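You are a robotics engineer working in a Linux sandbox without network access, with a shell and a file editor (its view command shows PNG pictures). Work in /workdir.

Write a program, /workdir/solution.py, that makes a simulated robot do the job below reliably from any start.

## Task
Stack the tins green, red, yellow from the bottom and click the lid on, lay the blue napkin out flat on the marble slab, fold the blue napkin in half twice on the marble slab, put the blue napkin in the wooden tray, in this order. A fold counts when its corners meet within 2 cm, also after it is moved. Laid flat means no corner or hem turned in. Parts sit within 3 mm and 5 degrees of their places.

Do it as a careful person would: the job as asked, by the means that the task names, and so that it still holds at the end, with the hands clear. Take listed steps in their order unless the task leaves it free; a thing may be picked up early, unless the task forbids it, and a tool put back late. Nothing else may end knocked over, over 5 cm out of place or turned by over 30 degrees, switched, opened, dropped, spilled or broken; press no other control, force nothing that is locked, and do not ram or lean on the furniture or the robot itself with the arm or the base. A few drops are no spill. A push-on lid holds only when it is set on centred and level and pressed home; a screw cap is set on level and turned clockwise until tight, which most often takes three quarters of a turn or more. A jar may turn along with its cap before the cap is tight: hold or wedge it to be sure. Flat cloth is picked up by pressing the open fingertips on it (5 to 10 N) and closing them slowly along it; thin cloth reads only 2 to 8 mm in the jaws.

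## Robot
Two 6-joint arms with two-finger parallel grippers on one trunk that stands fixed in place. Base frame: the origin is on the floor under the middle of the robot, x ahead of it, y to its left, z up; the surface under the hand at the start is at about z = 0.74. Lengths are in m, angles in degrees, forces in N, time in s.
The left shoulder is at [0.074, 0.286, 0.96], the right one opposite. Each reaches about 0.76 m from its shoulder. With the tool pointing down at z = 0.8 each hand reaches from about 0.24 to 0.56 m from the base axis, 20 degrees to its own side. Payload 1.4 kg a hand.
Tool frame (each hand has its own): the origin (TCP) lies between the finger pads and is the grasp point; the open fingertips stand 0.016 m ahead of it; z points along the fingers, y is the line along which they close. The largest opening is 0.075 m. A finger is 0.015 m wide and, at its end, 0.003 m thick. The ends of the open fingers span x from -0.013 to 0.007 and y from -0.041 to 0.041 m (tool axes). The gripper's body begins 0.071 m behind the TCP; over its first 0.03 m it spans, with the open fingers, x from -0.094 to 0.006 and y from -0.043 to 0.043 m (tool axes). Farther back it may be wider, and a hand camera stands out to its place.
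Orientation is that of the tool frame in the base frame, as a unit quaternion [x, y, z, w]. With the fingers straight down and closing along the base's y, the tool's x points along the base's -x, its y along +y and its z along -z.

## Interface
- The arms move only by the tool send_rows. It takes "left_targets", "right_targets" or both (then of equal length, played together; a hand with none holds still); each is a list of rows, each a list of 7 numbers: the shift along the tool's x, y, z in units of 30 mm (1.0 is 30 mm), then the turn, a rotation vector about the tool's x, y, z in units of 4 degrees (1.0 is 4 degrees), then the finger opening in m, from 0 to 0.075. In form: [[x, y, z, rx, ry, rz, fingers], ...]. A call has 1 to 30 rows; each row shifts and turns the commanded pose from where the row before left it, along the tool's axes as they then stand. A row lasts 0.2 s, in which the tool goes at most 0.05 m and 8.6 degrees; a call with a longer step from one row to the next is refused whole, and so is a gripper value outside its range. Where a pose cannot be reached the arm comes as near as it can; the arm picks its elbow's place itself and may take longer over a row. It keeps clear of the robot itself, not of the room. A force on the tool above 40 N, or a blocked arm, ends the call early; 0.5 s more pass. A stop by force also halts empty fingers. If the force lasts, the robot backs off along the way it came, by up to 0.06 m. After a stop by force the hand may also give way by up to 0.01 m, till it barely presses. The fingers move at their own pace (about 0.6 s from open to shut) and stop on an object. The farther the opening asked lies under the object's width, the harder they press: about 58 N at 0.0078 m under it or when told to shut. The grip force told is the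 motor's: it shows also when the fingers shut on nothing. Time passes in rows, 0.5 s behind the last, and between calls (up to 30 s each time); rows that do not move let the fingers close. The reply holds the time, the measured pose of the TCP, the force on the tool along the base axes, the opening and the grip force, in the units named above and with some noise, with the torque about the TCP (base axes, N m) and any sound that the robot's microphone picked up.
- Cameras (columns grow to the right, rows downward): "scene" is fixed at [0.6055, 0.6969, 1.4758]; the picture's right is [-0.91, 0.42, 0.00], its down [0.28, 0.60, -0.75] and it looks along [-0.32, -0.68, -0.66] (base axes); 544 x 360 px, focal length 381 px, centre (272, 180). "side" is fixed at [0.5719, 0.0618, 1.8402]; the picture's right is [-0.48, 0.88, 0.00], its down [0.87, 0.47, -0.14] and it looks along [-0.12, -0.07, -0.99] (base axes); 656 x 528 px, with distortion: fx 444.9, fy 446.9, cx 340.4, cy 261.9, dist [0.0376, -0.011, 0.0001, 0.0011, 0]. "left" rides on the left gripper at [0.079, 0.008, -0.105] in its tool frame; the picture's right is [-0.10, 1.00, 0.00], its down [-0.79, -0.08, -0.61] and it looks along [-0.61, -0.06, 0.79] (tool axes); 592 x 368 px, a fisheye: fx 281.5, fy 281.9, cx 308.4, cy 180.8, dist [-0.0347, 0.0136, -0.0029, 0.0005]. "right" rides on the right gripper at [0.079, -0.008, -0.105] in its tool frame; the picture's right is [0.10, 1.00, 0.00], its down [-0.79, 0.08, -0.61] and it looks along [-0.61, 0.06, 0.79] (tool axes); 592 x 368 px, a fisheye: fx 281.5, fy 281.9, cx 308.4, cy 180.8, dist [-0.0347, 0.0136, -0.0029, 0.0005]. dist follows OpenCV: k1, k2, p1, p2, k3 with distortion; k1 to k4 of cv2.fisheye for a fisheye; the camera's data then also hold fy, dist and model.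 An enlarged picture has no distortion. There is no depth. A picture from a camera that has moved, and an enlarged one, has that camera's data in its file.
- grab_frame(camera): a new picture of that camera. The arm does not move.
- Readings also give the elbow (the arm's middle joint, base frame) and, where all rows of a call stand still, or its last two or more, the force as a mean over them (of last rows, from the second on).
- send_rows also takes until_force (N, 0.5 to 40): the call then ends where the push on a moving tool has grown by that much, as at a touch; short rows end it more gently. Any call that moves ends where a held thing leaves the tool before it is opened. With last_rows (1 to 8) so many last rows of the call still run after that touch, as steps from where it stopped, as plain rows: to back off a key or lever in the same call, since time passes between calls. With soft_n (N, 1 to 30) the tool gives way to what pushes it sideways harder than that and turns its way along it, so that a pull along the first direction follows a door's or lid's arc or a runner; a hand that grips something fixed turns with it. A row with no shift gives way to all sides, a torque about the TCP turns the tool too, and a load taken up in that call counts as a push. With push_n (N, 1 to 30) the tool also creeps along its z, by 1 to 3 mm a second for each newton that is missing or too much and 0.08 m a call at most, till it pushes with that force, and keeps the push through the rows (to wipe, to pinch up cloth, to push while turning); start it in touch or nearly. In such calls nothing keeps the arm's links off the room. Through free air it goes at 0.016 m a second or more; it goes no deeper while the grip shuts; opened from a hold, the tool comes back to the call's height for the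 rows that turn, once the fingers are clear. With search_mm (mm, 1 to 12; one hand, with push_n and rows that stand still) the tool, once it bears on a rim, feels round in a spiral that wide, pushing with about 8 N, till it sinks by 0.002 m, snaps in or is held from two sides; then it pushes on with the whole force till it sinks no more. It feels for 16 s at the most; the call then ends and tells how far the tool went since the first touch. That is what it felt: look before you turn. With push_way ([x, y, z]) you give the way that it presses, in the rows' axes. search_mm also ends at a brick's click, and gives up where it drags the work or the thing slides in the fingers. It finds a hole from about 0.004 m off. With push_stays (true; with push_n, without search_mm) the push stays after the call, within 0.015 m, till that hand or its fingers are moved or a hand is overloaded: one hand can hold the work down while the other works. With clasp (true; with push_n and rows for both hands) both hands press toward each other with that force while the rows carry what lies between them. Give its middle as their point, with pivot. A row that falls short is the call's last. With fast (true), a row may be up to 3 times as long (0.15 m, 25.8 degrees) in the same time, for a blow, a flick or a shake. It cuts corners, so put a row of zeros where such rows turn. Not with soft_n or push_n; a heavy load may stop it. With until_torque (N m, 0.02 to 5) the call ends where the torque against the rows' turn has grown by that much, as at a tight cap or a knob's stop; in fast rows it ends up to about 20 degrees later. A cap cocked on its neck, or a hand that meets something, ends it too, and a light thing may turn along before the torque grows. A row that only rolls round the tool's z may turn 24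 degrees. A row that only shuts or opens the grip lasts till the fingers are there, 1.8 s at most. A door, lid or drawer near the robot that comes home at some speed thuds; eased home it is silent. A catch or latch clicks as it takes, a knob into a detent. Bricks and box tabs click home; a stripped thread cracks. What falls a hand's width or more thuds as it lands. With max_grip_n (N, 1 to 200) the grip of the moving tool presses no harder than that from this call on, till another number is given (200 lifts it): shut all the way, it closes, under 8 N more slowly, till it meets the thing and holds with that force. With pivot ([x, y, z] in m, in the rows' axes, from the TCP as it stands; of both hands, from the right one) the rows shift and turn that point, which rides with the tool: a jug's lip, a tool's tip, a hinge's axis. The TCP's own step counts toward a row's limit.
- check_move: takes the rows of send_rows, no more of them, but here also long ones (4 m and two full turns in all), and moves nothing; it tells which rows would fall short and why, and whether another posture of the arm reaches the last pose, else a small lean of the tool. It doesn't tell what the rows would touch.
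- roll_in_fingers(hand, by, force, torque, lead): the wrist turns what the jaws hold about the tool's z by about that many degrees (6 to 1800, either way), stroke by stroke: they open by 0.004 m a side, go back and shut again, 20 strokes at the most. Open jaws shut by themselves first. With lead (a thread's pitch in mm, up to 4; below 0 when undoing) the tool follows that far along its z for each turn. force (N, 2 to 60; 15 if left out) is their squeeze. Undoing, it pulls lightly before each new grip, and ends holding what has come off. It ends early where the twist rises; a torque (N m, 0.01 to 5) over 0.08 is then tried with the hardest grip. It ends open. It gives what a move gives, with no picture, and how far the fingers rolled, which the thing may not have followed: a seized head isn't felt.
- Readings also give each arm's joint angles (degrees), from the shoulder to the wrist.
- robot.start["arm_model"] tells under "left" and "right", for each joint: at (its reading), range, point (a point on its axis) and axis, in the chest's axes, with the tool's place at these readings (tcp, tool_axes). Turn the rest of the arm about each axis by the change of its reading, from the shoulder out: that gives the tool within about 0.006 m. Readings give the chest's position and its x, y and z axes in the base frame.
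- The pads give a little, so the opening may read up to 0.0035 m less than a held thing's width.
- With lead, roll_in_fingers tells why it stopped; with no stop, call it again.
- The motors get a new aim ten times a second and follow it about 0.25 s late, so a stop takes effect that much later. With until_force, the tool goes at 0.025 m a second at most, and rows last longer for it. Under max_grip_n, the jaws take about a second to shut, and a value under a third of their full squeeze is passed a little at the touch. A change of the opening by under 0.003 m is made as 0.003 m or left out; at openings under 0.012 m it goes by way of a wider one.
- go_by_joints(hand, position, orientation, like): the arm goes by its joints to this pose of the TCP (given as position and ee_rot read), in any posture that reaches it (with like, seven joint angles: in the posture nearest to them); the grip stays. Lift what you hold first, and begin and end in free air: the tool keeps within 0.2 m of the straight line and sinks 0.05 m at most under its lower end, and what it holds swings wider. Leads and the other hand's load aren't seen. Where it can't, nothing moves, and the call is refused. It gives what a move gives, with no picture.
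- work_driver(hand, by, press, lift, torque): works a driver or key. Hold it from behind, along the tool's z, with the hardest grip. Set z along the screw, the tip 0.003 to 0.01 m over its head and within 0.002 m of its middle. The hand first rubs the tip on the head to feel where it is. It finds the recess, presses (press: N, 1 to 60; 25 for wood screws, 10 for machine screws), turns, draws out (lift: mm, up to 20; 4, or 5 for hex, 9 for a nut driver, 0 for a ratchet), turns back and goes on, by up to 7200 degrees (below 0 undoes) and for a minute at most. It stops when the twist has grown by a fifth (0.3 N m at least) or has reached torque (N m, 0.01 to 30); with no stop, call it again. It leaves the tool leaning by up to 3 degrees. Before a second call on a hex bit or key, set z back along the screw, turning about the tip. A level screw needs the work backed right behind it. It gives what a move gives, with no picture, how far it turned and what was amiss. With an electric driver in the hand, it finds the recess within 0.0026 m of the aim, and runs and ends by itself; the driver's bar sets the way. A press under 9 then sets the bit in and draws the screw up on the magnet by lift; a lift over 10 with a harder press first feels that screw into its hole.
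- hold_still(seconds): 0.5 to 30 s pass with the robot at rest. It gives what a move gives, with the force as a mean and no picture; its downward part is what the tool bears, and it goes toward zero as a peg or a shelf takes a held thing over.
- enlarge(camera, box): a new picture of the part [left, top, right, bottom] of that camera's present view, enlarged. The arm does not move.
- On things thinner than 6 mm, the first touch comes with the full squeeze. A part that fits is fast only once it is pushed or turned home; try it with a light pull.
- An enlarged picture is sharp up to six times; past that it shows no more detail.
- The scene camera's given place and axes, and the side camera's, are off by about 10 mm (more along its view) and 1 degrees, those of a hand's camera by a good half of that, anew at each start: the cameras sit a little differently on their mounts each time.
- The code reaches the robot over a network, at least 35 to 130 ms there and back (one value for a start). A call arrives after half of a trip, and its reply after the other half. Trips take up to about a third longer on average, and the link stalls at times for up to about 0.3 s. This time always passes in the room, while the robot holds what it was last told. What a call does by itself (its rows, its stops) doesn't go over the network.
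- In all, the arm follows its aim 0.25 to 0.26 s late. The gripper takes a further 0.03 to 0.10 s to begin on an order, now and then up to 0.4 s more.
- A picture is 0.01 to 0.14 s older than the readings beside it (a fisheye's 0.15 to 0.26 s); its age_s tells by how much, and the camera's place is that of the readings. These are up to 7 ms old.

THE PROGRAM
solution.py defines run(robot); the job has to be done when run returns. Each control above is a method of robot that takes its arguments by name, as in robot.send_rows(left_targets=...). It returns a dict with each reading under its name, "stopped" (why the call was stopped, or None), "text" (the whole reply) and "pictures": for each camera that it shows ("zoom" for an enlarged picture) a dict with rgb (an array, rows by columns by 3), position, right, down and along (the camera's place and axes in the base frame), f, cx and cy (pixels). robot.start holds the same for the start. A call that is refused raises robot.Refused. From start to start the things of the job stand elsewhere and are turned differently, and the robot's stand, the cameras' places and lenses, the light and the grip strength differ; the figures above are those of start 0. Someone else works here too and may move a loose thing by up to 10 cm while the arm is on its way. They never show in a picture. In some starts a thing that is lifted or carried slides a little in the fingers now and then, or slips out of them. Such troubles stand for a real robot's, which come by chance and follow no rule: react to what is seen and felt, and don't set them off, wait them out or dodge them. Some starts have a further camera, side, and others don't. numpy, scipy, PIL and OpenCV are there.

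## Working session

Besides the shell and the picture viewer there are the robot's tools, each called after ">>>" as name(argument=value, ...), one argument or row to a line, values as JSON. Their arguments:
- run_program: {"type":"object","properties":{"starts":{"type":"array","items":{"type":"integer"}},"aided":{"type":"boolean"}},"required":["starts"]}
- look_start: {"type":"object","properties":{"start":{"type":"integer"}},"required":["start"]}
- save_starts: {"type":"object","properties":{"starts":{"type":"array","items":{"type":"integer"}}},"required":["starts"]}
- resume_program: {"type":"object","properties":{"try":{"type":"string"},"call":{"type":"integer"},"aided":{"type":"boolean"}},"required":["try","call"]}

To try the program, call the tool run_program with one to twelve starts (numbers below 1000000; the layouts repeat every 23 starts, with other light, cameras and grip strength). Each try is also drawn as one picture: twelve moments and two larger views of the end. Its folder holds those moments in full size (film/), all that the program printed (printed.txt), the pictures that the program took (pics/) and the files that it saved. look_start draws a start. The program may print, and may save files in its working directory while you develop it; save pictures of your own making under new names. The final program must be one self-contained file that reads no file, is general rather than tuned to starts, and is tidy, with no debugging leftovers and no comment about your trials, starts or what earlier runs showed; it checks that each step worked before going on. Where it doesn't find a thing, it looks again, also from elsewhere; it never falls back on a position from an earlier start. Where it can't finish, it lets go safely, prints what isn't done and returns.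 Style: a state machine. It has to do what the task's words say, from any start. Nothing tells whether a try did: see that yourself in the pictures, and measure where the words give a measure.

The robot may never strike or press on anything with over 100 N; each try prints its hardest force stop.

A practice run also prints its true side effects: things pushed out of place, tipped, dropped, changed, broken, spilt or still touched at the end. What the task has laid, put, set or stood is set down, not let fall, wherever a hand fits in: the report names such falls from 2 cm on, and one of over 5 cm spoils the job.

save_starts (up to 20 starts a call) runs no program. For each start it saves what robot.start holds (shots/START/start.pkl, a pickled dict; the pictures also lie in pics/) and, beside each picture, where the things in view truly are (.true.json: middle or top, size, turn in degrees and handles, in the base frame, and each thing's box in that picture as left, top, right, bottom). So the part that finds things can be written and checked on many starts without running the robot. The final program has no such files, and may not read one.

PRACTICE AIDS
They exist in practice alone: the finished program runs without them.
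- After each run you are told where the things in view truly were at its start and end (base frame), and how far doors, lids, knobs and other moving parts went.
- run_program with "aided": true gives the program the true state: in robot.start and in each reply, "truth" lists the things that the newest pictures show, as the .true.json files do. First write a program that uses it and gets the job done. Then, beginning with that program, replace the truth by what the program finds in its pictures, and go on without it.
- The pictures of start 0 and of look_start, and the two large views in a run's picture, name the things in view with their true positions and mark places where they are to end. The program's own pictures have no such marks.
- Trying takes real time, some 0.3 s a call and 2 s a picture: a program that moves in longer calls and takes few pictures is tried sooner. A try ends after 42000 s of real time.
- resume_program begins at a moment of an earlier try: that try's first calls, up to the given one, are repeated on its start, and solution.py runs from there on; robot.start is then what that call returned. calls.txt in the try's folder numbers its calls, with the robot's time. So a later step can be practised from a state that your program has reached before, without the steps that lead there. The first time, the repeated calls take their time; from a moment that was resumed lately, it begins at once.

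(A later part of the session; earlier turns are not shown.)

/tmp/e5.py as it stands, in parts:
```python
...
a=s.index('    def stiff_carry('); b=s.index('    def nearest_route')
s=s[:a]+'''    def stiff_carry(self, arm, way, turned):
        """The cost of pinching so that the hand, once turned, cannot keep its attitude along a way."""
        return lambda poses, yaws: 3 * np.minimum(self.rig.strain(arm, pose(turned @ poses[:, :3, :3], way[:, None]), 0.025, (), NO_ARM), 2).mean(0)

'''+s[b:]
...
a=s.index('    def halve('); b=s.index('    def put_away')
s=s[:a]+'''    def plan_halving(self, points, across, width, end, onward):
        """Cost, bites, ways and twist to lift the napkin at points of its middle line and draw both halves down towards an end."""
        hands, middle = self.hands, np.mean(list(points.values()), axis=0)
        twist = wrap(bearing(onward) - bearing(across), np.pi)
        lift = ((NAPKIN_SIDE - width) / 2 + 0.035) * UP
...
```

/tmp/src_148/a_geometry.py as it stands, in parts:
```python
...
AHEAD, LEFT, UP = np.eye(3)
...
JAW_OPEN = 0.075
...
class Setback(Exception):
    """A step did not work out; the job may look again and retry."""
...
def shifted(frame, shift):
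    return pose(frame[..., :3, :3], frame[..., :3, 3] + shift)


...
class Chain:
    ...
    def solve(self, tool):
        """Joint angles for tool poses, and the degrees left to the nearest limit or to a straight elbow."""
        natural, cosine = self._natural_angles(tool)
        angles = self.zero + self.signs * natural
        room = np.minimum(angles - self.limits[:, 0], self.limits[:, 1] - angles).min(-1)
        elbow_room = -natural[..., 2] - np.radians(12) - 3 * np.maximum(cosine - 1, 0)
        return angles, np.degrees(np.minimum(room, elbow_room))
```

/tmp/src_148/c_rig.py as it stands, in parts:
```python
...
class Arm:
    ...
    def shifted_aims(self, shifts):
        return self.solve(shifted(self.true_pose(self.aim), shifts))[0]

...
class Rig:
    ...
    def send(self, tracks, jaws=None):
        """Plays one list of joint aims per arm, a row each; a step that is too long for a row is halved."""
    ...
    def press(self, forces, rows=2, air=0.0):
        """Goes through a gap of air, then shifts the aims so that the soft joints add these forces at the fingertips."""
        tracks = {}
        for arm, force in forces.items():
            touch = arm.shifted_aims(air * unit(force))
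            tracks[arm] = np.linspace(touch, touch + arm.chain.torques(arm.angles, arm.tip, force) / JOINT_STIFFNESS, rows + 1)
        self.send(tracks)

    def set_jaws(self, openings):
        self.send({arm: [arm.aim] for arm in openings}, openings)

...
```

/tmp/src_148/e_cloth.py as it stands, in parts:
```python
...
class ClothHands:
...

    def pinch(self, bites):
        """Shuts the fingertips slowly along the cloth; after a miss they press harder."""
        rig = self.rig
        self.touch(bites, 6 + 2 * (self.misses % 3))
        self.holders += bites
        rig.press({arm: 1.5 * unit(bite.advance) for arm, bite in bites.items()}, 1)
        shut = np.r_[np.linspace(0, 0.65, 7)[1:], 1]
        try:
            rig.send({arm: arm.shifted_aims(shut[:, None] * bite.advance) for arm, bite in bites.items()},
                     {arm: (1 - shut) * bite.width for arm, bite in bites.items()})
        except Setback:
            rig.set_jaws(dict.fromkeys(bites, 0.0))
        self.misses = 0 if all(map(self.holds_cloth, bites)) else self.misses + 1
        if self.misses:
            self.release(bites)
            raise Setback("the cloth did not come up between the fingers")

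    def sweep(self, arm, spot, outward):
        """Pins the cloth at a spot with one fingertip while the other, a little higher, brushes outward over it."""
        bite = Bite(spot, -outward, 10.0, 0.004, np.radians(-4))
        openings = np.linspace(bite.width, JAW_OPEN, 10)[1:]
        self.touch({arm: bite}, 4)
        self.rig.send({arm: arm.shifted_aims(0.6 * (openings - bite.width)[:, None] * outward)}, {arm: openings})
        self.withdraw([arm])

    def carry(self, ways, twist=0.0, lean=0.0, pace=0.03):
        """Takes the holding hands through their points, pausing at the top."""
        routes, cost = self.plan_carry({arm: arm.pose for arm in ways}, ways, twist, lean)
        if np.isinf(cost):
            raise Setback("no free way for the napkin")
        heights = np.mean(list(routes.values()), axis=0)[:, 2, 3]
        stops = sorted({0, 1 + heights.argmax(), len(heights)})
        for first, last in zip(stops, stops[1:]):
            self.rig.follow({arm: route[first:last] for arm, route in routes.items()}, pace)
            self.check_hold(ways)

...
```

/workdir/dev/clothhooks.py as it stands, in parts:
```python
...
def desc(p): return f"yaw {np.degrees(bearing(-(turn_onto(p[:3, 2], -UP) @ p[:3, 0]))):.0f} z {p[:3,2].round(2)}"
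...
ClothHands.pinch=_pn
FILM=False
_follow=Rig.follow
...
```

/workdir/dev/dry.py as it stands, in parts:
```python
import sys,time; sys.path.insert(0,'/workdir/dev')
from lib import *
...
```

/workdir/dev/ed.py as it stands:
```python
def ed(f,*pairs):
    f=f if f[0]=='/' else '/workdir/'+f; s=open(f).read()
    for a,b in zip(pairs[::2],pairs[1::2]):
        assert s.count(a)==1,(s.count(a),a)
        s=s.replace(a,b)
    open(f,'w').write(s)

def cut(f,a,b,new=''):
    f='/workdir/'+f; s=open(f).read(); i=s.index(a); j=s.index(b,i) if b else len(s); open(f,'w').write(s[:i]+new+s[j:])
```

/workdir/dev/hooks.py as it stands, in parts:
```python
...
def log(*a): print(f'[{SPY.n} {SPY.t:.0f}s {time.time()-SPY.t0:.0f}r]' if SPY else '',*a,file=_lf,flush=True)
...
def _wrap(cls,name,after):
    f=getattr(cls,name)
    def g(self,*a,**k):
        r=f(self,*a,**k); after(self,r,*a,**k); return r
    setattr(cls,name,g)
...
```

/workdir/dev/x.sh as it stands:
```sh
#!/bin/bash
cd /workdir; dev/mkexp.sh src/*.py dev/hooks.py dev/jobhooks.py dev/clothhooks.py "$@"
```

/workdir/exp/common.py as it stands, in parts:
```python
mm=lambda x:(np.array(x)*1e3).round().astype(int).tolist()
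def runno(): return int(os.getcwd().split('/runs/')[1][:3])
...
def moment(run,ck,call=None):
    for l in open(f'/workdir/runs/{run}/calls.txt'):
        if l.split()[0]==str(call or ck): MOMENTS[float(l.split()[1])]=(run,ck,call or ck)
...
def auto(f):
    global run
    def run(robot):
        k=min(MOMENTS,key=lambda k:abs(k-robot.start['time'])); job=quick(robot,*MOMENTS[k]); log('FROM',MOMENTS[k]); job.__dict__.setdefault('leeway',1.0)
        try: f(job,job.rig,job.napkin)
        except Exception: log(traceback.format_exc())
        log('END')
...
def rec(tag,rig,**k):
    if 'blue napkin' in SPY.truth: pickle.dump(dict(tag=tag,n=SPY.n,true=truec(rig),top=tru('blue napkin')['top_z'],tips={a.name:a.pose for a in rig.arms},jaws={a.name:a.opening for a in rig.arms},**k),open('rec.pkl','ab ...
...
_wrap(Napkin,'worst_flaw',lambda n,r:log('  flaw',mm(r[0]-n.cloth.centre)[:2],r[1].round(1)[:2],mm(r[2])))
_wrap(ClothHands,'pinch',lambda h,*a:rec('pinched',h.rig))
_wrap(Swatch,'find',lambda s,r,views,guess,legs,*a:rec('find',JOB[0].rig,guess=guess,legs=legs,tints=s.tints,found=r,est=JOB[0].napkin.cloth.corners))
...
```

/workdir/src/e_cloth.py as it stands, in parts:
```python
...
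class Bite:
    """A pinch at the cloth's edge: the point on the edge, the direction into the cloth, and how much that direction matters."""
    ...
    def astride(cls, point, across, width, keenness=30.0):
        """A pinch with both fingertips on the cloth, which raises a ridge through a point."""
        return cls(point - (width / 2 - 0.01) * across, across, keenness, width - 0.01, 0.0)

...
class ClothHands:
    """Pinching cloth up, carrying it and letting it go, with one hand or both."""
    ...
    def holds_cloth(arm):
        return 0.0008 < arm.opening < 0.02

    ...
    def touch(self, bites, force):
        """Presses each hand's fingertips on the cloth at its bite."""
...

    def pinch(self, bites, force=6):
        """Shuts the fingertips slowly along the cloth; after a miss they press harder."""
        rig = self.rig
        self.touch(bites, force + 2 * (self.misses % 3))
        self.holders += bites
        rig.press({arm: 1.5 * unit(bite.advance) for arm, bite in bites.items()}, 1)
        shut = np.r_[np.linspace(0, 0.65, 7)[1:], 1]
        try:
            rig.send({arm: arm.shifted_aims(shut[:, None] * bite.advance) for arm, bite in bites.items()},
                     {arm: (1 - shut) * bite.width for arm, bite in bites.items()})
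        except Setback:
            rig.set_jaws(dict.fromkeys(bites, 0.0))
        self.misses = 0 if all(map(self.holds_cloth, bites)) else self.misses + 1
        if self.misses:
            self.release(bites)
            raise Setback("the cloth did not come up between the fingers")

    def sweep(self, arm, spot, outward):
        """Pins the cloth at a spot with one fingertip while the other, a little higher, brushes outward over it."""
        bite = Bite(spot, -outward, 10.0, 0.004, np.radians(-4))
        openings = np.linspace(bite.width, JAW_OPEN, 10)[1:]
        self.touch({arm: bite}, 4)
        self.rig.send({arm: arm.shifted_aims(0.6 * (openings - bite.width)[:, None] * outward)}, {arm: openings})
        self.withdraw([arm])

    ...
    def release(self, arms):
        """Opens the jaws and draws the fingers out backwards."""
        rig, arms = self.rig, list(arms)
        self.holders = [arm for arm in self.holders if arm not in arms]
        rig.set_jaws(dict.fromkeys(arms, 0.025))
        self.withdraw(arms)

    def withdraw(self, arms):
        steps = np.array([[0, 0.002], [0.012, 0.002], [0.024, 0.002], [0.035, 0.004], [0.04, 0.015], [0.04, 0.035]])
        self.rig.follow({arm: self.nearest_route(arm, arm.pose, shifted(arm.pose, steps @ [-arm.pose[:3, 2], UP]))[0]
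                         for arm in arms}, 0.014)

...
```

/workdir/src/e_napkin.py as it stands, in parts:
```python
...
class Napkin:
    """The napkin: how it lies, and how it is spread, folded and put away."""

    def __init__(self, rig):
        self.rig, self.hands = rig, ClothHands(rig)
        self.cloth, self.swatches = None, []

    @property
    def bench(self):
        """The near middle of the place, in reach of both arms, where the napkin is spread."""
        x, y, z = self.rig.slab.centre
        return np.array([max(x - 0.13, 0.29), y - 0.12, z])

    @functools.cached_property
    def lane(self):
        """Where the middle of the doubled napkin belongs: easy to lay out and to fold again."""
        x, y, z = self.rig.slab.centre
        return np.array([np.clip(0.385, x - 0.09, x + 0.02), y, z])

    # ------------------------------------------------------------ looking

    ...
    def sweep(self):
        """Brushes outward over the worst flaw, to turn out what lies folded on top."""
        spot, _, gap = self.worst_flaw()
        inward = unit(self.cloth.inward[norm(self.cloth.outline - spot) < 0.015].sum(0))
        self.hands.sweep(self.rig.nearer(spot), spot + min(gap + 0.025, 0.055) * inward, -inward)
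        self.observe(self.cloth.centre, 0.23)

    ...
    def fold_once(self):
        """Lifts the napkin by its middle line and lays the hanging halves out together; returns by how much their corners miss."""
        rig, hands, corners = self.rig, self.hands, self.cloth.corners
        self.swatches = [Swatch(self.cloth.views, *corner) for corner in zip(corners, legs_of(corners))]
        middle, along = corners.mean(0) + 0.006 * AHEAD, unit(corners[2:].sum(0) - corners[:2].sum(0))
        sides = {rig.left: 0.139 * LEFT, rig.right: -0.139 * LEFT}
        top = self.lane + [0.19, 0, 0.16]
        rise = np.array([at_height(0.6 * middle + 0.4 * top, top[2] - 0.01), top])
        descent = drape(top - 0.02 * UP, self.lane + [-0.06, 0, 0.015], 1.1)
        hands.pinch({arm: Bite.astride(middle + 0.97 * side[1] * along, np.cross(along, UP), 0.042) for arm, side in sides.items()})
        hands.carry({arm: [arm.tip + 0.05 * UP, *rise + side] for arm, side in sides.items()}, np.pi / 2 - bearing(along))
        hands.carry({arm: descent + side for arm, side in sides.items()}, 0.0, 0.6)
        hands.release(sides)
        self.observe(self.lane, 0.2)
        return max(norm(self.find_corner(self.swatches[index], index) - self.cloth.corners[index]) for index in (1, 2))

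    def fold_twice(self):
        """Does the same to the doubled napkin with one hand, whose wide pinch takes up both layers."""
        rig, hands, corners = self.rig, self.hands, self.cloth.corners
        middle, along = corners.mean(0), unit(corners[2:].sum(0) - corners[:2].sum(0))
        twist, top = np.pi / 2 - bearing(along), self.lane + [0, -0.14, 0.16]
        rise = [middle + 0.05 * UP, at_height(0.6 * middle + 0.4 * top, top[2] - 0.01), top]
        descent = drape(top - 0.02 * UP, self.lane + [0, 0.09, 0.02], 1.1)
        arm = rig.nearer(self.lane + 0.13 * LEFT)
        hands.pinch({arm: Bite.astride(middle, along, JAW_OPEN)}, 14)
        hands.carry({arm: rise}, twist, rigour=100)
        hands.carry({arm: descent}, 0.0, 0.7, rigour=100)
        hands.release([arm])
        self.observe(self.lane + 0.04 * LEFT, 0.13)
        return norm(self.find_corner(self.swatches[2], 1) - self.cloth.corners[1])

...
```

```bash
cd /workdir && for r in 120 121 122 123 124 125 140; do d=$(ls -d runs/${r}_*); echo "== $d"; grep -E "FROM|SPREAD|RESULT|drawn|NOTE|release at" $d/log.txt | cut -c1-230 | head -8; done; cat exp/g.py; cat dev/ed.py; ls runs/140_start15
```

```text
== runs/120_start15
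[295 396s 0r] FROM ('099_start15', 295, 295)
[305 416s 28r]   drawn [('left', 1.8, [0, -4, 3], 'yaw 93 z [ 0.  -0.1 -1. ]'), ('right', 1.8, [2, 5, 4], 'yaw 93 z [-0.02  0.58 -0.81]')]
[308 421s 49r] SPREAD hang [29, 42] [[533, 420, 20], [560, 413, 11], [583, 155, 11], [548, 177, 4]] top 173
[311 427s 77r] SPREAD laid [45, 23] [[415, 403, 1], [437, 442, 1], [447, 148, 1], [444, 171, 2]] top 40
[312 427s 77r]   release at [1.8, 1.8]
[314 431s 87r] SPREAD released [44, 23] [[415, 403, 1], [436, 442, 1], [452, 149, 1], [447, 171, 2]] top 26
[328 457s 126r]   drawn [('left', 1.8, [-1, 0, 2], 'yaw 3 z [ 0.  0. -1.]')]
[330 461s 140r] SPREAD hang [60, 38, 30] [[307, 278, 1], [440, 178, 26], [430, 120, 14], [435, 148, 3]] top 173
== runs/121_start15
[295 396s 0r] FROM ('099_start15', 295, 295)
[305 418s 23r]   drawn [('left', 1.8, [-1, 0, 2], 'yaw -87 z [-0.  0. -1.]'), ('right', 1.8, [1, 6, 4], 'yaw 93 z [-0.02  0.5  -0.87]')]
[308 423s 41r] SPREAD hang [10, 20] [[548, 447, 14], [550, 439, 19], [588, 152, 13], [570, 161, 13]] top 172
[311 428s 61r] SPREAD laid [3, 8] [[439, 451, 1], [441, 449, 1], [453, 141, 4], [446, 139, 2]] top 30
[312 428s 61r]   release at [1.8, 1.8]
[314 432s 68r] SPREAD released [3, 8] [[439, 451, 1], [441, 449, 1], [453, 141, 4], [446, 139, 2]] top 10
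[322 446s 77r] SPREAD seen [3, 8] [[439, 451, 1], [441, 449, 1], [453, 141, 4], [446, 139, 2]] top 10
== runs/122_start15
[295 396s 0r] FROM ('099_start15', 295, 295)
[305 420s 39r]   drawn [('left', 1.8, [-1, 0, 2], 'yaw 93 z [-0.  0. -1.]'), ('right', 1.8, [1, 4, 4], 'yaw 93 z [-0.03  0.49 -0.87]')]
[308 425s 58r] SPREAD hang [15, 23] [[544, 451, 16], [547, 436, 17], [590, 151, 14], [573, 167, 14]] top 173
[311 431s 78r] SPREAD laid [9, 5] [[430, 456, 1], [438, 453, 1], [452, 144, 3], [447, 145, 2]] top 34
[312 431s 79r]   release at [1.8, 1.8]
[314 434s 87r] SPREAD released [9, 5] [[430, 456, 1], [438, 452, 1], [452, 144, 3], [447, 145, 2]] top 21
[322 449s 97r] SPREAD seen [9, 5] [[430, 456, 1], [438, 452, 1], [452, 144, 3], [447, 145, 2]] top 21
== runs/123_start15
[295 396s 0r] FROM ('099_start15', 295, 295)
[305 423s 46r]   drawn [('left', 2.1, [-1, 2, 2], 'yaw -87 z [-0.    0.01 -1.  ]'), ('right', 2.1, [1, 6, 4], 'yaw 93 z [-0.02  0.5  -0.87]')]
[308 429s 70r] SPREAD hang [17, 42] [[544, 450, 32], [545, 433, 31], [581, 136, 35], [548, 160, 26]] top 184
[311 434s 91r] SPREAD laid [12, 7] [[420, 450, 1], [430, 444, 1], [431, 131, 2], [430, 138, 2]] top 42
[312 434s 91r]   release at [2.1, 2.1]
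[314 438s 100r] SPREAD released [11, 6] [[420, 451, 1], [429, 445, 1], [432, 133, 2], [430, 139, 2]] top 17
[322 452s 111r] SPREAD seen [11, 6] [[420, 451, 1], [429, 445, 1], [432, 133, 2], [430, 139, 2]] top 17
== runs/124_start15
[322 446s 0r] FROM ('121_start15', 322, 322)
== runs/125_start15
[322 446s 0r] FROM ('121_start15', 322, 322)
[330 457s 29r]   drawn [('left', 2.4, [0, 0, 2], 'yaw 2 z [-0.01 -0.   -1.  ]')]
[333 461s 51r] SPREAD hang [15, 43, 36, 35, 36, 22] [[448, 147, 26], [453, 144, 40], [454, 110, 47], [437, 113, 33]] top 188
[336 465s 71r] SPREAD laid [15, 18, 3, 5, 15, 18] [[448, 263, 2], [454, 277, 4], [459, 277, 5], [447, 264, 5]] top 42
[337 465s 72r]   release at [2.4]
[339 469s 85r] SPREAD released [15, 17, 4, 5, 15, 18] [[448, 263, 1], [454, 276, 4], [459, 276, 5], [446, 263, 4]] top 26
== runs/140_start15
[295 396s 0r] FROM ('099_start15', 295, 295)
[311 425s 53r]   drawn [('left', 1.8, [0, -1, 1], 'yaw -87 z [-0.    0.01 -1.  ]'), ('right', 1.8, [0, 6, 4], 'yaw 93 z [-0.02  0.5  -0.87]')]
[314 435s 113r]   release at [1.8, 1.8]
[329 457s 140r]   RESULT fold_once 4
[331 457s 141r] SPREAD fold_once [6, 6] [[465, 444, 1], [470, 440, 1], [460, 132, 3], [454, 134, 2]] top 14
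[338 470s 159r]   drawn [('left', 4.9, [-1, -23, 2], 'yaw -1 z [-0.01 -0.09 -1.  ]')]
[342 481s 204r] SPREAD released [7, 11, 7, 7, 7, 5] [[447, 132, 6], [453, 130, 8], [457, 130, 2], [452, 132, 1]] top 32
[348 488s 212r]   RESULT fold_twice 14
FOLD_TOLERANCE=np.inf
auto(onward)
def ed(f,*pairs):
    f=f if f[0]=='/' else '/workdir/'+f; s=open(f).read()
    for a,b in zip(pairs[::2],pairs[1::2]):
        assert s.count(a)==1,(s.count(a),a)
        s=s.replace(a,b)
    open(f,'w').write(s)

def cut(f,a,b,new=''):
    f='/workdir/'+f; s=open(f).read(); i=s.index(a); j=s.index(b,i) if b else len(s); open(f,'w').write(s[:i]+new+s[j:])
calls.txt
ck
film
film.png
log.txt
n
pics
printed.txt
rec.pkl
solution.py
v
```

```bash
cd /workdir && grep NOTE runs/150_*/log.txt runs/151_*/log.txt | cut -c1-200; cat dev/q.sh; cat dev/r.py
```

```text
runs/150_start15/log.txt:[333 471s 67r] NOTE 0 0 [2.8] len [308, 310] [242, 254] [242, 254] top 43 43 dz 0
runs/150_start15/log.txt:[340 486s 153r] NOTE 3 4 [2.4] len [287, 297] [250, 263] [250, 263] top 43 43 dz 0
runs/150_start15/log.txt:[349 499s 221r] NOTE -3 -4 [2.4] len [273, 288] [251, 263] [251, 263] top 38 38 dz 0
runs/150_start15/log.txt:[360 528s 416r] NOTE 1 8 [7.  3.5] len [281, 294] [212, 232] [199, 226] top 34 35 dz 2
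runs/150_start15/log.txt:[369 550s 531r] NOTE -4 2 [3.8] len [248, 272] [227, 242] [227, 242] top 41 41 dz 0
runs/150_start15/log.txt:[377 567s 631r] NOTE 4 -2 [2.4] len [246, 270] [229, 252] [229, 252] top 34 34 dz 0
runs/150_start15/log.txt:[388 583s 718r] NOTE -1 6 [8. 8.] len [248, 265] [199, 216] [204, 224] top 37 36 dz 1
runs/150_start15/log.txt:[396 602s 825r] NOTE 2 0 [6.6 7.3] len [267, 285] [209, 228] [213, 229] top 37 35 dz 2
runs/150_start15/log.txt:[407 617s 919r] NOTE -2 10 [8.8 8. ] len [234, 249] [181, 197] [182, 199] top 34 37 dz 2
runs/151_start15/log.txt:[336 469s 47r] NOTE 0 0 [22.   2.4] len [308, 310] [255, 259] [248, 252] top 34 32 dz 3
runs/151_start15/log.txt:[347 491s 135r] NOTE 3 4 [22.   3.2] len [308, 311] [260, 265] [253, 260] top 32 36 dz 3
runs/151_start15/log.txt:[355 504s 194r] NOTE -3 -4 [22.   7.3] len [281, 284] [255, 256] [253, 256] top 31 34 dz 3
runs/151_start15/log.txt:[364 518s 277r] NOTE 1 8 [22.4  3.2] len [279, 285] [227, 231] [212, 221] top 33 38 dz 3
runs/151_start15/log.txt:[374 537s 379r] NOTE -4 2 [21.3  3.2] len [229, 236] [223, 233] [220, 222] top 28 27 dz 3
runs/151_start15/log.txt:[385 556s 469r] NOTE 4 -2 [21.7  6.6] len [238, 245] [225, 233] [228, 236] top 29 29 dz 2
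runs/151_start15/log.txt:[394 573s 541r] NOTE -1 6 [22.   7.7] len [238, 243] [212, 221] [211, 221] top 28 29 dz 2
runs/151_start15/log.txt:[405 592s 609r] NOTE 2 0 [22.   4.6] len [249, 257] [218, 227] [220, 228] top 33 39 dz 5
runs/151_start15/log.txt:[416 612s 689r] NOTE -2 10 [21.3  3.2] len [250, 258] [221, 230] [211, 225] top 28 31 dz 2
#!/bin/bash
for r in "$@"; do echo == $r; cat /workdir/runs/${r}_*/log.txt | grep  "drawn\|REL\|Error\|Setback\|SETBACK\|force\|NOTE" | cut -d']' -f2- | cut -c1-170; done; date
import sys,glob,pickle,os
import numpy as np
from scipy.spatial.distance import cdist
def recs(d):
    out=[]
    if os.path.exists(d+'/rec.pkl'):
        f=open(d+'/rec.pkl','rb')
        while True:
            try: out.append(pickle.load(f))
            except EOFError: break
    return out
mm=lambda x:(np.array(x)*1e3).round().astype(int).tolist()
if __name__=='__main__':
  for d in sorted(sum([glob.glob(f'/workdir/runs/{r}*') for r in sys.argv[1].split(',')],[])):
    print(os.path.basename(d)); order=None
    for r in recs(d):
        c=r['true']
        if r['tag']=='before fold_once': order=cdist(r['est'],c).argmin(1)
        if order is not None: c=c[order]
        if r['tag']=='find' or (len(sys.argv)>2 and not any(t in r['tag'] for t in sys.argv[2].split(','))): continue
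        D=cdist(c,c)
        if D.max()<0.1: print(f"  {r['n']} {r['tag']:18s} max {mm(D.max())}/{mm(cdist(c[:,:2],c[:,:2]).max())}",*[mm(np.r_[(p-c[0])[:2],p[2]-c[:,2].min()]) for p in c[1:]],'top',mm(r['top']-0.75),'est',r.get('r') and mm(r['r']))
        elif r['tag'] in('after fold_once',): print(f"  {r['n']} {r['tag']:18s}",mm(c[1]-c[0]),mm(c[2]-c[3]),'top',mm(r['top']-0.75),'est',mm(r['r']))
```

```bash
cd /workdir && cat > /tmp/e.py <<'EOF'
import sys; sys.path.insert(0,'/workdir/dev')
from ed import *
ed('src/e_cloth.py','''    @property
    def advance(self):
        """How the hand moves as it shuts, so that the cloth behind an edge stays where it is."""
        return (self.width / 2 if self.dip else 0) * self.inward

''','')
cut('src/e_cloth.py','    def pinch(self, bites, force=6):','    def sweep(self, arm','''    def pinch(self, bites):
        """Shuts the fingertips slowly along the cloth, the inner ones staying put; after a miss they press harder."""
        rig = self.rig
        self.touch(bites, 6 + 2 * (self.misses % 3))
        self.holders += bites
        rig.press({arm: 1.5 * bite.inward for arm, bite in bites.items()}, 1)
        shut = np.r_[np.linspace(0, 0.65, 7)[1:], 1]
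        try:
            rig.send({arm: arm.shifted_aims(shut[:, None] * bite.width / 2 * bite.inward) for arm, bite in bites.items()},
                     {arm: (1 - shut) * bite.width for arm, bite in bites.items()})
        except Setback:
            rig.set_jaws(dict.fromkeys(bites, 0.0))
        self.misses = 0 if all(map(self.holds_cloth, bites)) else self.misses + 1
        if self.misses:
            self.release(bites)
            raise Setback("the cloth did not come up between the fingers")

    def gather(self, bites, force):
        """Raises a ridge between the fingertips, eases them up and shuts them on it; a ridge that bunches is spread again."""
        rig = self.rig
        self.touch(bites, force)
        pressed = {arm: [arm.aim] * 6 for arm in bites}
        openings = {arm: np.linspace(bite.width, 0.022, 7) for arm, bite in bites.items()}
        self.holders += bites
        rig.send(pressed, {arm: openings[arm][1:] for arm in bites})
        rig.send({arm: [arm.solve(shifted(arm.pose, 0.003 * UP))[0]] * 2 for arm in bites})
        rig.set_jaws(dict.fromkeys(bites, 0.0))
        if not all(self.holds_cloth(arm) and arm.opening < 0.0055 for arm in bites):
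            self.holders = []
            rig.set_jaws(dict.fromkeys(bites, 0.022))
            rig.send(pressed, {arm: openings[arm][:0:-1] for arm in bites})
            self.withdraw(bites)
            raise Setback("the cloth did not come up in a clean ridge")

''')
ed('src/e_napkin.py','corners.mean(0) + 0.006 * AHEAD,','corners.mean(0) + SHIFT * AHEAD,',
'hands.pinch({arm: Bite.astride(middle + 0.97 * side[1] * along, np.cross(along, UP), 0.042) for arm, side in sides.items()})',
'hands.gather({arm: Bite.astride(middle + 0.97 * side[1] * along, np.cross(along, UP), 0.054) for arm, side in sides.items()}, 8)',
'hands.pinch({arm: Bite.astride(middle, along, JAW_OPEN)}, 14)','hands.gather({arm: Bite.astride(middle, along, JAW_OPEN)}, 12)')
ed('dev/clothhooks.py','FILM=False','''_gather=ClothHands.gather
def _gn(h,bites,*a):
    try: _gather(h,bites,*a)
    finally: log('  drawn',[(a.name,round(a.opening*1e3,1),mm(a.tip-b.middle),desc(a.pose)) for a,b in bites.items()])
ClothHands.gather=_gn
FILM=False''')
ed('exp/common.py',"_wrap(ClothHands,'pinch',lambda h,*a:rec('pinched',h.rig))","_wrap(ClothHands,'pinch',lambda h,*a:rec('pinched',h.rig)); _wrap(ClothHands,'gather',lambda h,*a:rec('pinched',h.rig))")
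EOF
python3 /tmp/e.py && cat > exp/k.py <<'EOF'
FOLD_TOLERANCE=np.inf; moment('099_start15',295)
SHIFT={152:0,153:0.006,154:-0.006}.get(runno(),0) if '/runs/' in os.getcwd() else 0
auto(onward)
EOF
dev/x.sh exp/common.py exp/k.py
```

```text
(no output)
```

>>> resume_program(
  try="099_start15",
  call=295,
  aided=true,
)

```text
start 15: the program ran to its end; ended at 635 s after 137 calls; force stops 0; side effects: none; picture: runs/152_start15/film.png
truly, at the start (base frame, m): green tiffin tin middle [0.295, 0.54, 0.763], turned -90.0 degrees; red tiffin tin middle [0.307, 0.056, 0.763], turned -113.0 degrees; yellow tiffin tin middle [0.277, 0.66, 0.763], turned 119.0 degrees; tiffin lid middle [0.272, -0.083, 0.754], turned 131.0 degrees; blue napkin middle [0.556, 0.024, 0.76], its own corners [[0.559, 0.053, 0.741], [0.631, -0.002, 0.742], [0.59, 0.061, 0.778], [0.464, 0.024, 0.741]], 21% lying open; marble slab top [0.41, 0.29, 0.75], turned -90.0 degrees; lunch tray top [0.468, 0.6, 0.745], turned -89.0 degrees; wooden tray middle [0.468, 0.6, 0.751], turned -89.0 degrees
truly, at the end (base frame, m): green tiffin tin middle [0.295, 0.54, 0.763], turned -90.0 degrees; red tiffin tin middle [0.295, 0.541, 0.803], turned -43.0 degrees; yellow tiffin tin middle [0.295, 0.542, 0.843], turned 121.0 degrees; tiffin lid middle [0.295, 0.542, 0.874], turned -148.0 degrees; blue napkin middle [0.461, 0.6, 0.75], its own corners [[0.539, 0.533, 0.747], [0.548, 0.536, 0.748], [0.549, 0.534, 0.749], [0.514, 0.516, 0.748]], 27% lying open; marble slab top [0.41, 0.29, 0.75], turned -90.0 degrees; lunch tray top [0.468, 0.6, 0.745], turned -89.0 degrees; wooden tray middle [0.468, 0.6, 0.751], turned -89.0 degrees
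```

>>> resume_program(
  try="099_start15",
  call=295,
  aided=true,
)

```text
start 15: the program ran to its end; ended at 1168 s after 358 calls; force stops 0; side effects: none; picture: runs/153_start15/film.png
truly, at the start (base frame, m): green tiffin tin middle [0.295, 0.54, 0.763], turned -90.0 degrees; red tiffin tin middle [0.307, 0.056, 0.763], turned -113.0 degrees; yellow tiffin tin middle [0.277, 0.66, 0.763], turned 119.0 degrees; tiffin lid middle [0.272, -0.083, 0.754], turned 131.0 degrees; blue napkin middle [0.556, 0.024, 0.76], its own corners [[0.559, 0.053, 0.741], [0.631, -0.002, 0.742], [0.59, 0.061, 0.778], [0.464, 0.024, 0.741]], 21% lying open; marble slab top [0.41, 0.29, 0.75], turned -90.0 degrees; lunch tray top [0.468, 0.6, 0.745], turned -89.0 degrees; wooden tray middle [0.468, 0.6, 0.751], turned -89.0 degrees
truly, at the end (base frame, m): green tiffin tin middle [0.295, 0.54, 0.763], turned -90.0 degrees; red tiffin tin middle [0.295, 0.541, 0.803], turned -43.0 degrees; yellow tiffin tin middle [0.295, 0.542, 0.843], turned 121.0 degrees; tiffin lid middle [0.295, 0.542, 0.874], turned -148.0 degrees; blue napkin middle [0.461, 0.597, 0.751], its own corners [[0.533, 0.532, 0.748], [0.547, 0.524, 0.75], [0.535, 0.511, 0.755], [0.516, 0.535, 0.753]], 26% lying open; marble slab top [0.41, 0.29, 0.75], turned -90.0 degrees; lunch tray top [0.468, 0.6, 0.745], turned -89.0 degrees; wooden tray middle [0.468, 0.6, 0.751], turned -89.0 degrees
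```

```bash
cd /workdir/dev && ./q.sh 152 153; python3 r.py 152,153
```

```text
== 152
   drawn [('left', 48.3, [-6, 1, 75], 'yaw -87 z [-0.02  0.01 -1.  ]'), ('right', 49.0, [-9, -17, 67], 'yaw 93 z [-0.05  0.48 -0.88]')]
 SETBACK fold_once Setback('the cloth did not come up in a clean ridge') ['fold_once', 'fold_once', '_gn', 'gather']
   drawn [('left', 2.1, [0, 1, 3], 'yaw 92 z [ 0.  0. -1.]'), ('right', 1.8, [-2, 11, 9], 'yaw 92 z [-0.01  0.51 -0.86]')]
   drawn [('left', 2.8, [1, 0, 5], 'yaw 0 z [-0.01  0.   -1.  ]')]
   drawn [('left', 8.8, [6, -14, 4], 'yaw -2 z [ 0.29 -0.15 -0.94]')]
== 153
   drawn [('left', 48.6, [-7, 1, 76], 'yaw -87 z [-0.03  0.01 -1.  ]'), ('right', 48.6, [-9, -11, 67], 'yaw 93 z [-0.05  0.48 -0.88]')]
 SETBACK fold_once Setback('the cloth did not come up in a clean ridge') ['fold_once', 'fold_once', '_gn', 'gather']
   drawn [('left', 2.1, [1, 1, 4], 'yaw 93 z [ 0.    0.01 -1.  ]'), ('right', 2.1, [-4, 7, 7], 'yaw 94 z [-0.03  0.5  -0.86]')]
   drawn [('left', 66.1, [-2, 5, 75], 'yaw -1 z [-0.  0. -1.]')]
 SETBACK fold_twice Setback('the cloth did not come up in a clean ridge') ['fold_twice', 'fold_twice', '_gn', 'gather']
   drawn [('left', 2.1, [20, 5, 4], 'yaw 96 z [ 0.01  0.3  -0.95]'), ('right', 2.4, [22, 1, 3], 'yaw 88 z [ 0.06  0.49 -0.87]')]
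   drawn [('right', 2.1, [5, 19, 3], 'yaw -0 z [ 0.31  0.04 -0.95]')]
   drawn [('left', 2.4, [19, -6, 3], 'yaw -97 z [ 0.03 -0.2  -0.98]')]
   drawn [('right', 2.4, [10, 13, 7], 'yaw 77 z [ 0.16  0.59 -0.79]')]
   drawn [('left', 4.6, [12, -10, 4], 'yaw -132 z [ 0.02 -0.01 -1.  ]')]
   drawn [('right', 2.1, [23, 2, 5], 'yaw 77 z [ 0.18  0.57 -0.8 ]')]
   drawn [('left', 2.8, [-7, -18, 3], 'yaw -30 z [ 0.06 -0.09 -0.99]')]
   drawn [('right', 2.1, [8, 16, 6], 'yaw -8 z [ 0.49 -0.04 -0.87]')]
   drawn [('left', 2.1, [19, -4, 2], 'yaw -103 z [ 0.05  0.   -1.  ]')]
   drawn [('left', 2.1, [22, 7, 2], 'yaw 104 z [ 0.04  0.02 -1.  ]'), ('right', 2.1, [16, 8, -6], 'yaw 104 z [-0.04  0.31 -0.95]')]
   drawn [('left', 2.4, [0, 0, 4], 'yaw 89 z [-0.  0. -1.]'), ('right', 1.8, [-7, 8, 8], 'yaw 89 z [ 0.    0.5  -0.86]')]
   drawn [('left', 2.8, [-1, -2, 6], 'yaw -1 z [-0. -0. -1.]')]
   drawn [('left', 1.4, [5, -15, 4], 'yaw 1 z [ 0.3  -0.13 -0.94]')]
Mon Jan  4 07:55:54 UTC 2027
152_start15
  375 after fold_once    [27, 4, -1] [12, 3, 0] top 20 est 3
  395 after fold_twice   max 42/42 [36, 15, 3] [37, 20, 2] [26, 14, 0] top 29 est 3
  399 before line_up     max 42/42 [36, 15, 3] [37, 20, 2] [26, 14, 0] top 29 est None
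  410 after line_up      max 42/42 [37, 14, 3] [38, 18, 2] [27, 13, 0] top 29 est None
  410 before put_away    max 42/42 [37, 14, 3] [38, 18, 2] [27, 13, 0] top 29 est None
  418 pinched            max 41/41 [37, 13, 1] [37, 17, 1] [27, 13, 0] top 29 est None
  425 after put_away     max 39/39 [35, 18, 2] [34, 20, 1] [25, 17, 0] top 24 est None
153_start15
  376 after fold_once    [-2, -9, 0] [37, 0, 0] top 13 est 4
  598 after fold_once    [-9, 13, 1] [-25, 7, -6] top 18 est 18
  617 after fold_twice   max 33/33 [-19, 24, 3] [-1, 19, 0] [12, 12, 4] top 28 est 3
  622 before line_up     max 33/33 [-19, 24, 3] [-1, 19, 0] [12, 12, 4] top 28 est None
  633 after line_up      max 33/33 [-19, 23, 3] [-1, 19, 0] [12, 11, 4] top 28 est None
  633 before put_away    max 33/33 [-19, 23, 3] [-1, 19, 0] [12, 11, 4] top 28 est None
  639 pinched            max 32/32 [-17, 23, 3] [0, 20, 0] [13, 11, 2] top 28 est None
  646 after put_away     max 33/33 [-19, 24, 5] [-2, 21, 0] [12, 13, 2] top 23 est None
```

```bash
cd /workdir && cut -c1-220 runs/152_start15/log.txt | head -50; sed -n 296,320p runs/152_start15/calls.txt | cut -c1-200
```

```text
07:06:19
[295 396s 0r] FROM ('099_start15', 295, 295)
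[301 404s 8r]   seen search 2 share 1.02 hem [0.316] open 0.96
[301 404s 8r]   SHAPE find_napkin -> fold_once sides [308, 300, 312, 313] cg [4, 1, 1, 6] eg 6 true [313, 300, 307, 314] [437, 435] 0.96
[301 404s 8r] STATE -> fold_once
[315 438s 109r]   drawn [('left', 48.3, [-6, 1, 75], 'yaw -87 z [-0.02  0.01 -1.  ]'), ('right', 49.0, [-9, -17, 67], 'yaw 93 z [-0.05  0.48 -0.88]')]
[315 438s 109r] SETBACK fold_once Setback('the cloth did not come up in a clean ridge') ['fold_once', 'fold_once', '_gn', 'gather']
[315 438s 109r] STATE -> find_napkin
[317 438s 110r] SPREAD fold_once [] [[253, 438, 1], [537, 458, 1], [563, 153, 1], [277, 130, 1]] top 23
[324 450s 121r]   seen search 2 share 0.95 hem [0.312] open 0.89
[324 450s 121r]   SHAPE find_napkin -> scrape sides [287, 305, 284, 311] cg [4, 1, 1, 5] eg 7 true [285, 306, 287, 309] [421, 419] 0.89
[324 450s 121r] STATE -> scrape
[324 450s 121r]   flaw [131, 159] [1.  0.1] 16
[347 487s 196r]   seen scrape 2 share 1.02 hem [0.314] open 0.97
[347 487s 196r]   SHAPE scrape -> fold_once sides [309, 303, 309, 312] cg [4, 1, 2, 5] eg 6 true [309, 303, 306, 312] [436, 434] 0.97
[347 487s 196r] STATE -> fold_once
[357 511s 261r]   drawn [('left', 2.1, [0, 1, 3], 'yaw 92 z [ 0.  0. -1.]'), ('right', 1.8, [-2, 11, 9], 'yaw 92 z [-0.01  0.51 -0.86]')]
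[360 522s 311r]   release at [2.1, 1.8]
[369 540s 334r]   seen fold_once 2 share 0.54 hem [0.317] open 0.51
[372 544s 338r]   swatch top shift [4, -2] fit 0.97 true-found [[2, 0, -5], [-25, -4, -4]]
[375 547s 340r]   swatch top shift [4, 4] fit 0.99 true-found [[-12, -2, -5], [0, 1, -5]]
[375 547s 340r]   RESULT fold_once 3
[375 547s 340r]   SHAPE fold_once -> fold_twice sides [167, 314, 156, 316] cg [2, 1, 2, 7] eg 5 true [12, 311, 27, 312] [309, 316] 0.51
[375 547s 340r] NAP  [[443, 443, 751], [455, 446, 751], [463, 135, 751], [436, 131, 752]] open 0.51 top 0.77 jaws []
[375 547s 340r] STATE -> fold_twice
[376 547s 341r] SPREAD fold_once [12, 27] [[443, 443, 1], [455, 446, 1], [463, 135, 1], [436, 131, 2]] top 20
[384 563s 399r]   drawn [('left', 2.8, [1, 0, 5], 'yaw 0 z [-0.01  0.   -1.  ]')]
[387 570s 442r]   release at [2.8]
[392 578s 457r]   seen fold_twice 1 share 0.28 hem [0.158] open 0.27
[395 580s 460r]   swatch top shift [2, -6] fit 0.89 true-found [[-8, 3, -5], [3, 9, -3], [2, 4, -2], [-34, -11, -2]]
[395 580s 460r]   RESULT fold_twice 3
[398 584s 464r]   SHAPE fold_twice -> line_up sides [163, 158, 157, 156] cg [2, 3, 1, 0] eg 12 true [13, 5, 39, 30] [10, 42] 0.27
[398 584s 464r] NAP  [[458, 262, 751], [469, 268, 753], [468, 263, 754], [432, 248, 754]] open 0.27 top 0.779 jaws []
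[398 584s 464r] STATE -> line_up
[399 584s 464r] SPREAD fold_twice [13, 10, 30, 5, 42, 39] [[458, 262, 1], [469, 268, 3], [468, 263, 4], [432, 248, 4]] top 29
[410 602s 508r]   seen slide_to 1 share 0.28 hem [0.159] open 0.26
[410 602s 508r]   RESULT line_up None
[410 602s 508r] STATE -> put_away
[418 613s 538r]   drawn [('left', 8.8, [6, -14, 4], 'yaw -2 z [ 0.29 -0.15 -0.94]')]
[420 620s 580r]   release at [1.8]
[425 628s 594r]   seen put_away 1 share 0.27 hem [0.156] open 0.27
[425 628s 594r]   RESULT put_away None
[428 631s 597r]   swatch top shift [3, -7] fit 0.88 true-found [[-8, 3, -4], [1, 6, -3], [2, 4, -2], [-33, -14, -3]]
[431 634s 600r]   SHAPE put_away -> finish sides [156, 156, 158, 153] cg [2, 3, 2, 1] eg 11 true [10, 2, 39, 30] [10, 39] 0.27
[431 634s 600r] NAP  [[539, 533, 747], [548, 536, 748], [549, 534, 749], [514, 516, 748]] open 0.27 top 0.774 jaws []
[431 634s 600r] STATE -> finish
[432 634s 601r] SPREAD put_away [10, 10, 30, 2, 39, 39] [[539, 533, -3], [548, 536, -2], [549, 534, -1], [514, 516, -2]] top 24
[432 634s 601r] END
296 397.7 s send_rows
297 398.8 s hold_still
298 398.9 s enlarge
299 402.5 s send_rows
300 403.6 s hold_still
301 403.7 s enlarge
302 405.9 s send_rows
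303 410.0 s send_rows
304 415.2 s send_rows
305 416.6 s send_rows
306 417.4 s send_rows
307 418.2 s send_rows
308 418.9 s send_rows
309 420.1 s send_rows
310 428.6 s send_rows
311 429.8 s send_rows
312 431.2 s send_rows
313 432.1 s send_rows
314 434.7 s send_rows
315 437.9 s send_rows
316 438.0 s grab_frame
317 438.1 s enlarge
318 443.2 s send_rows
319 446.0 s send_rows
320 447.1 s hold_still
```

```bash
cd /workdir/dev && python3 n.py 152,153 5 330 >/dev/null; ls -la ../view/v.png
```

```text
-rw-r--r-- 1 agent agent 3705378 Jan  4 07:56 ../view/v.png
```

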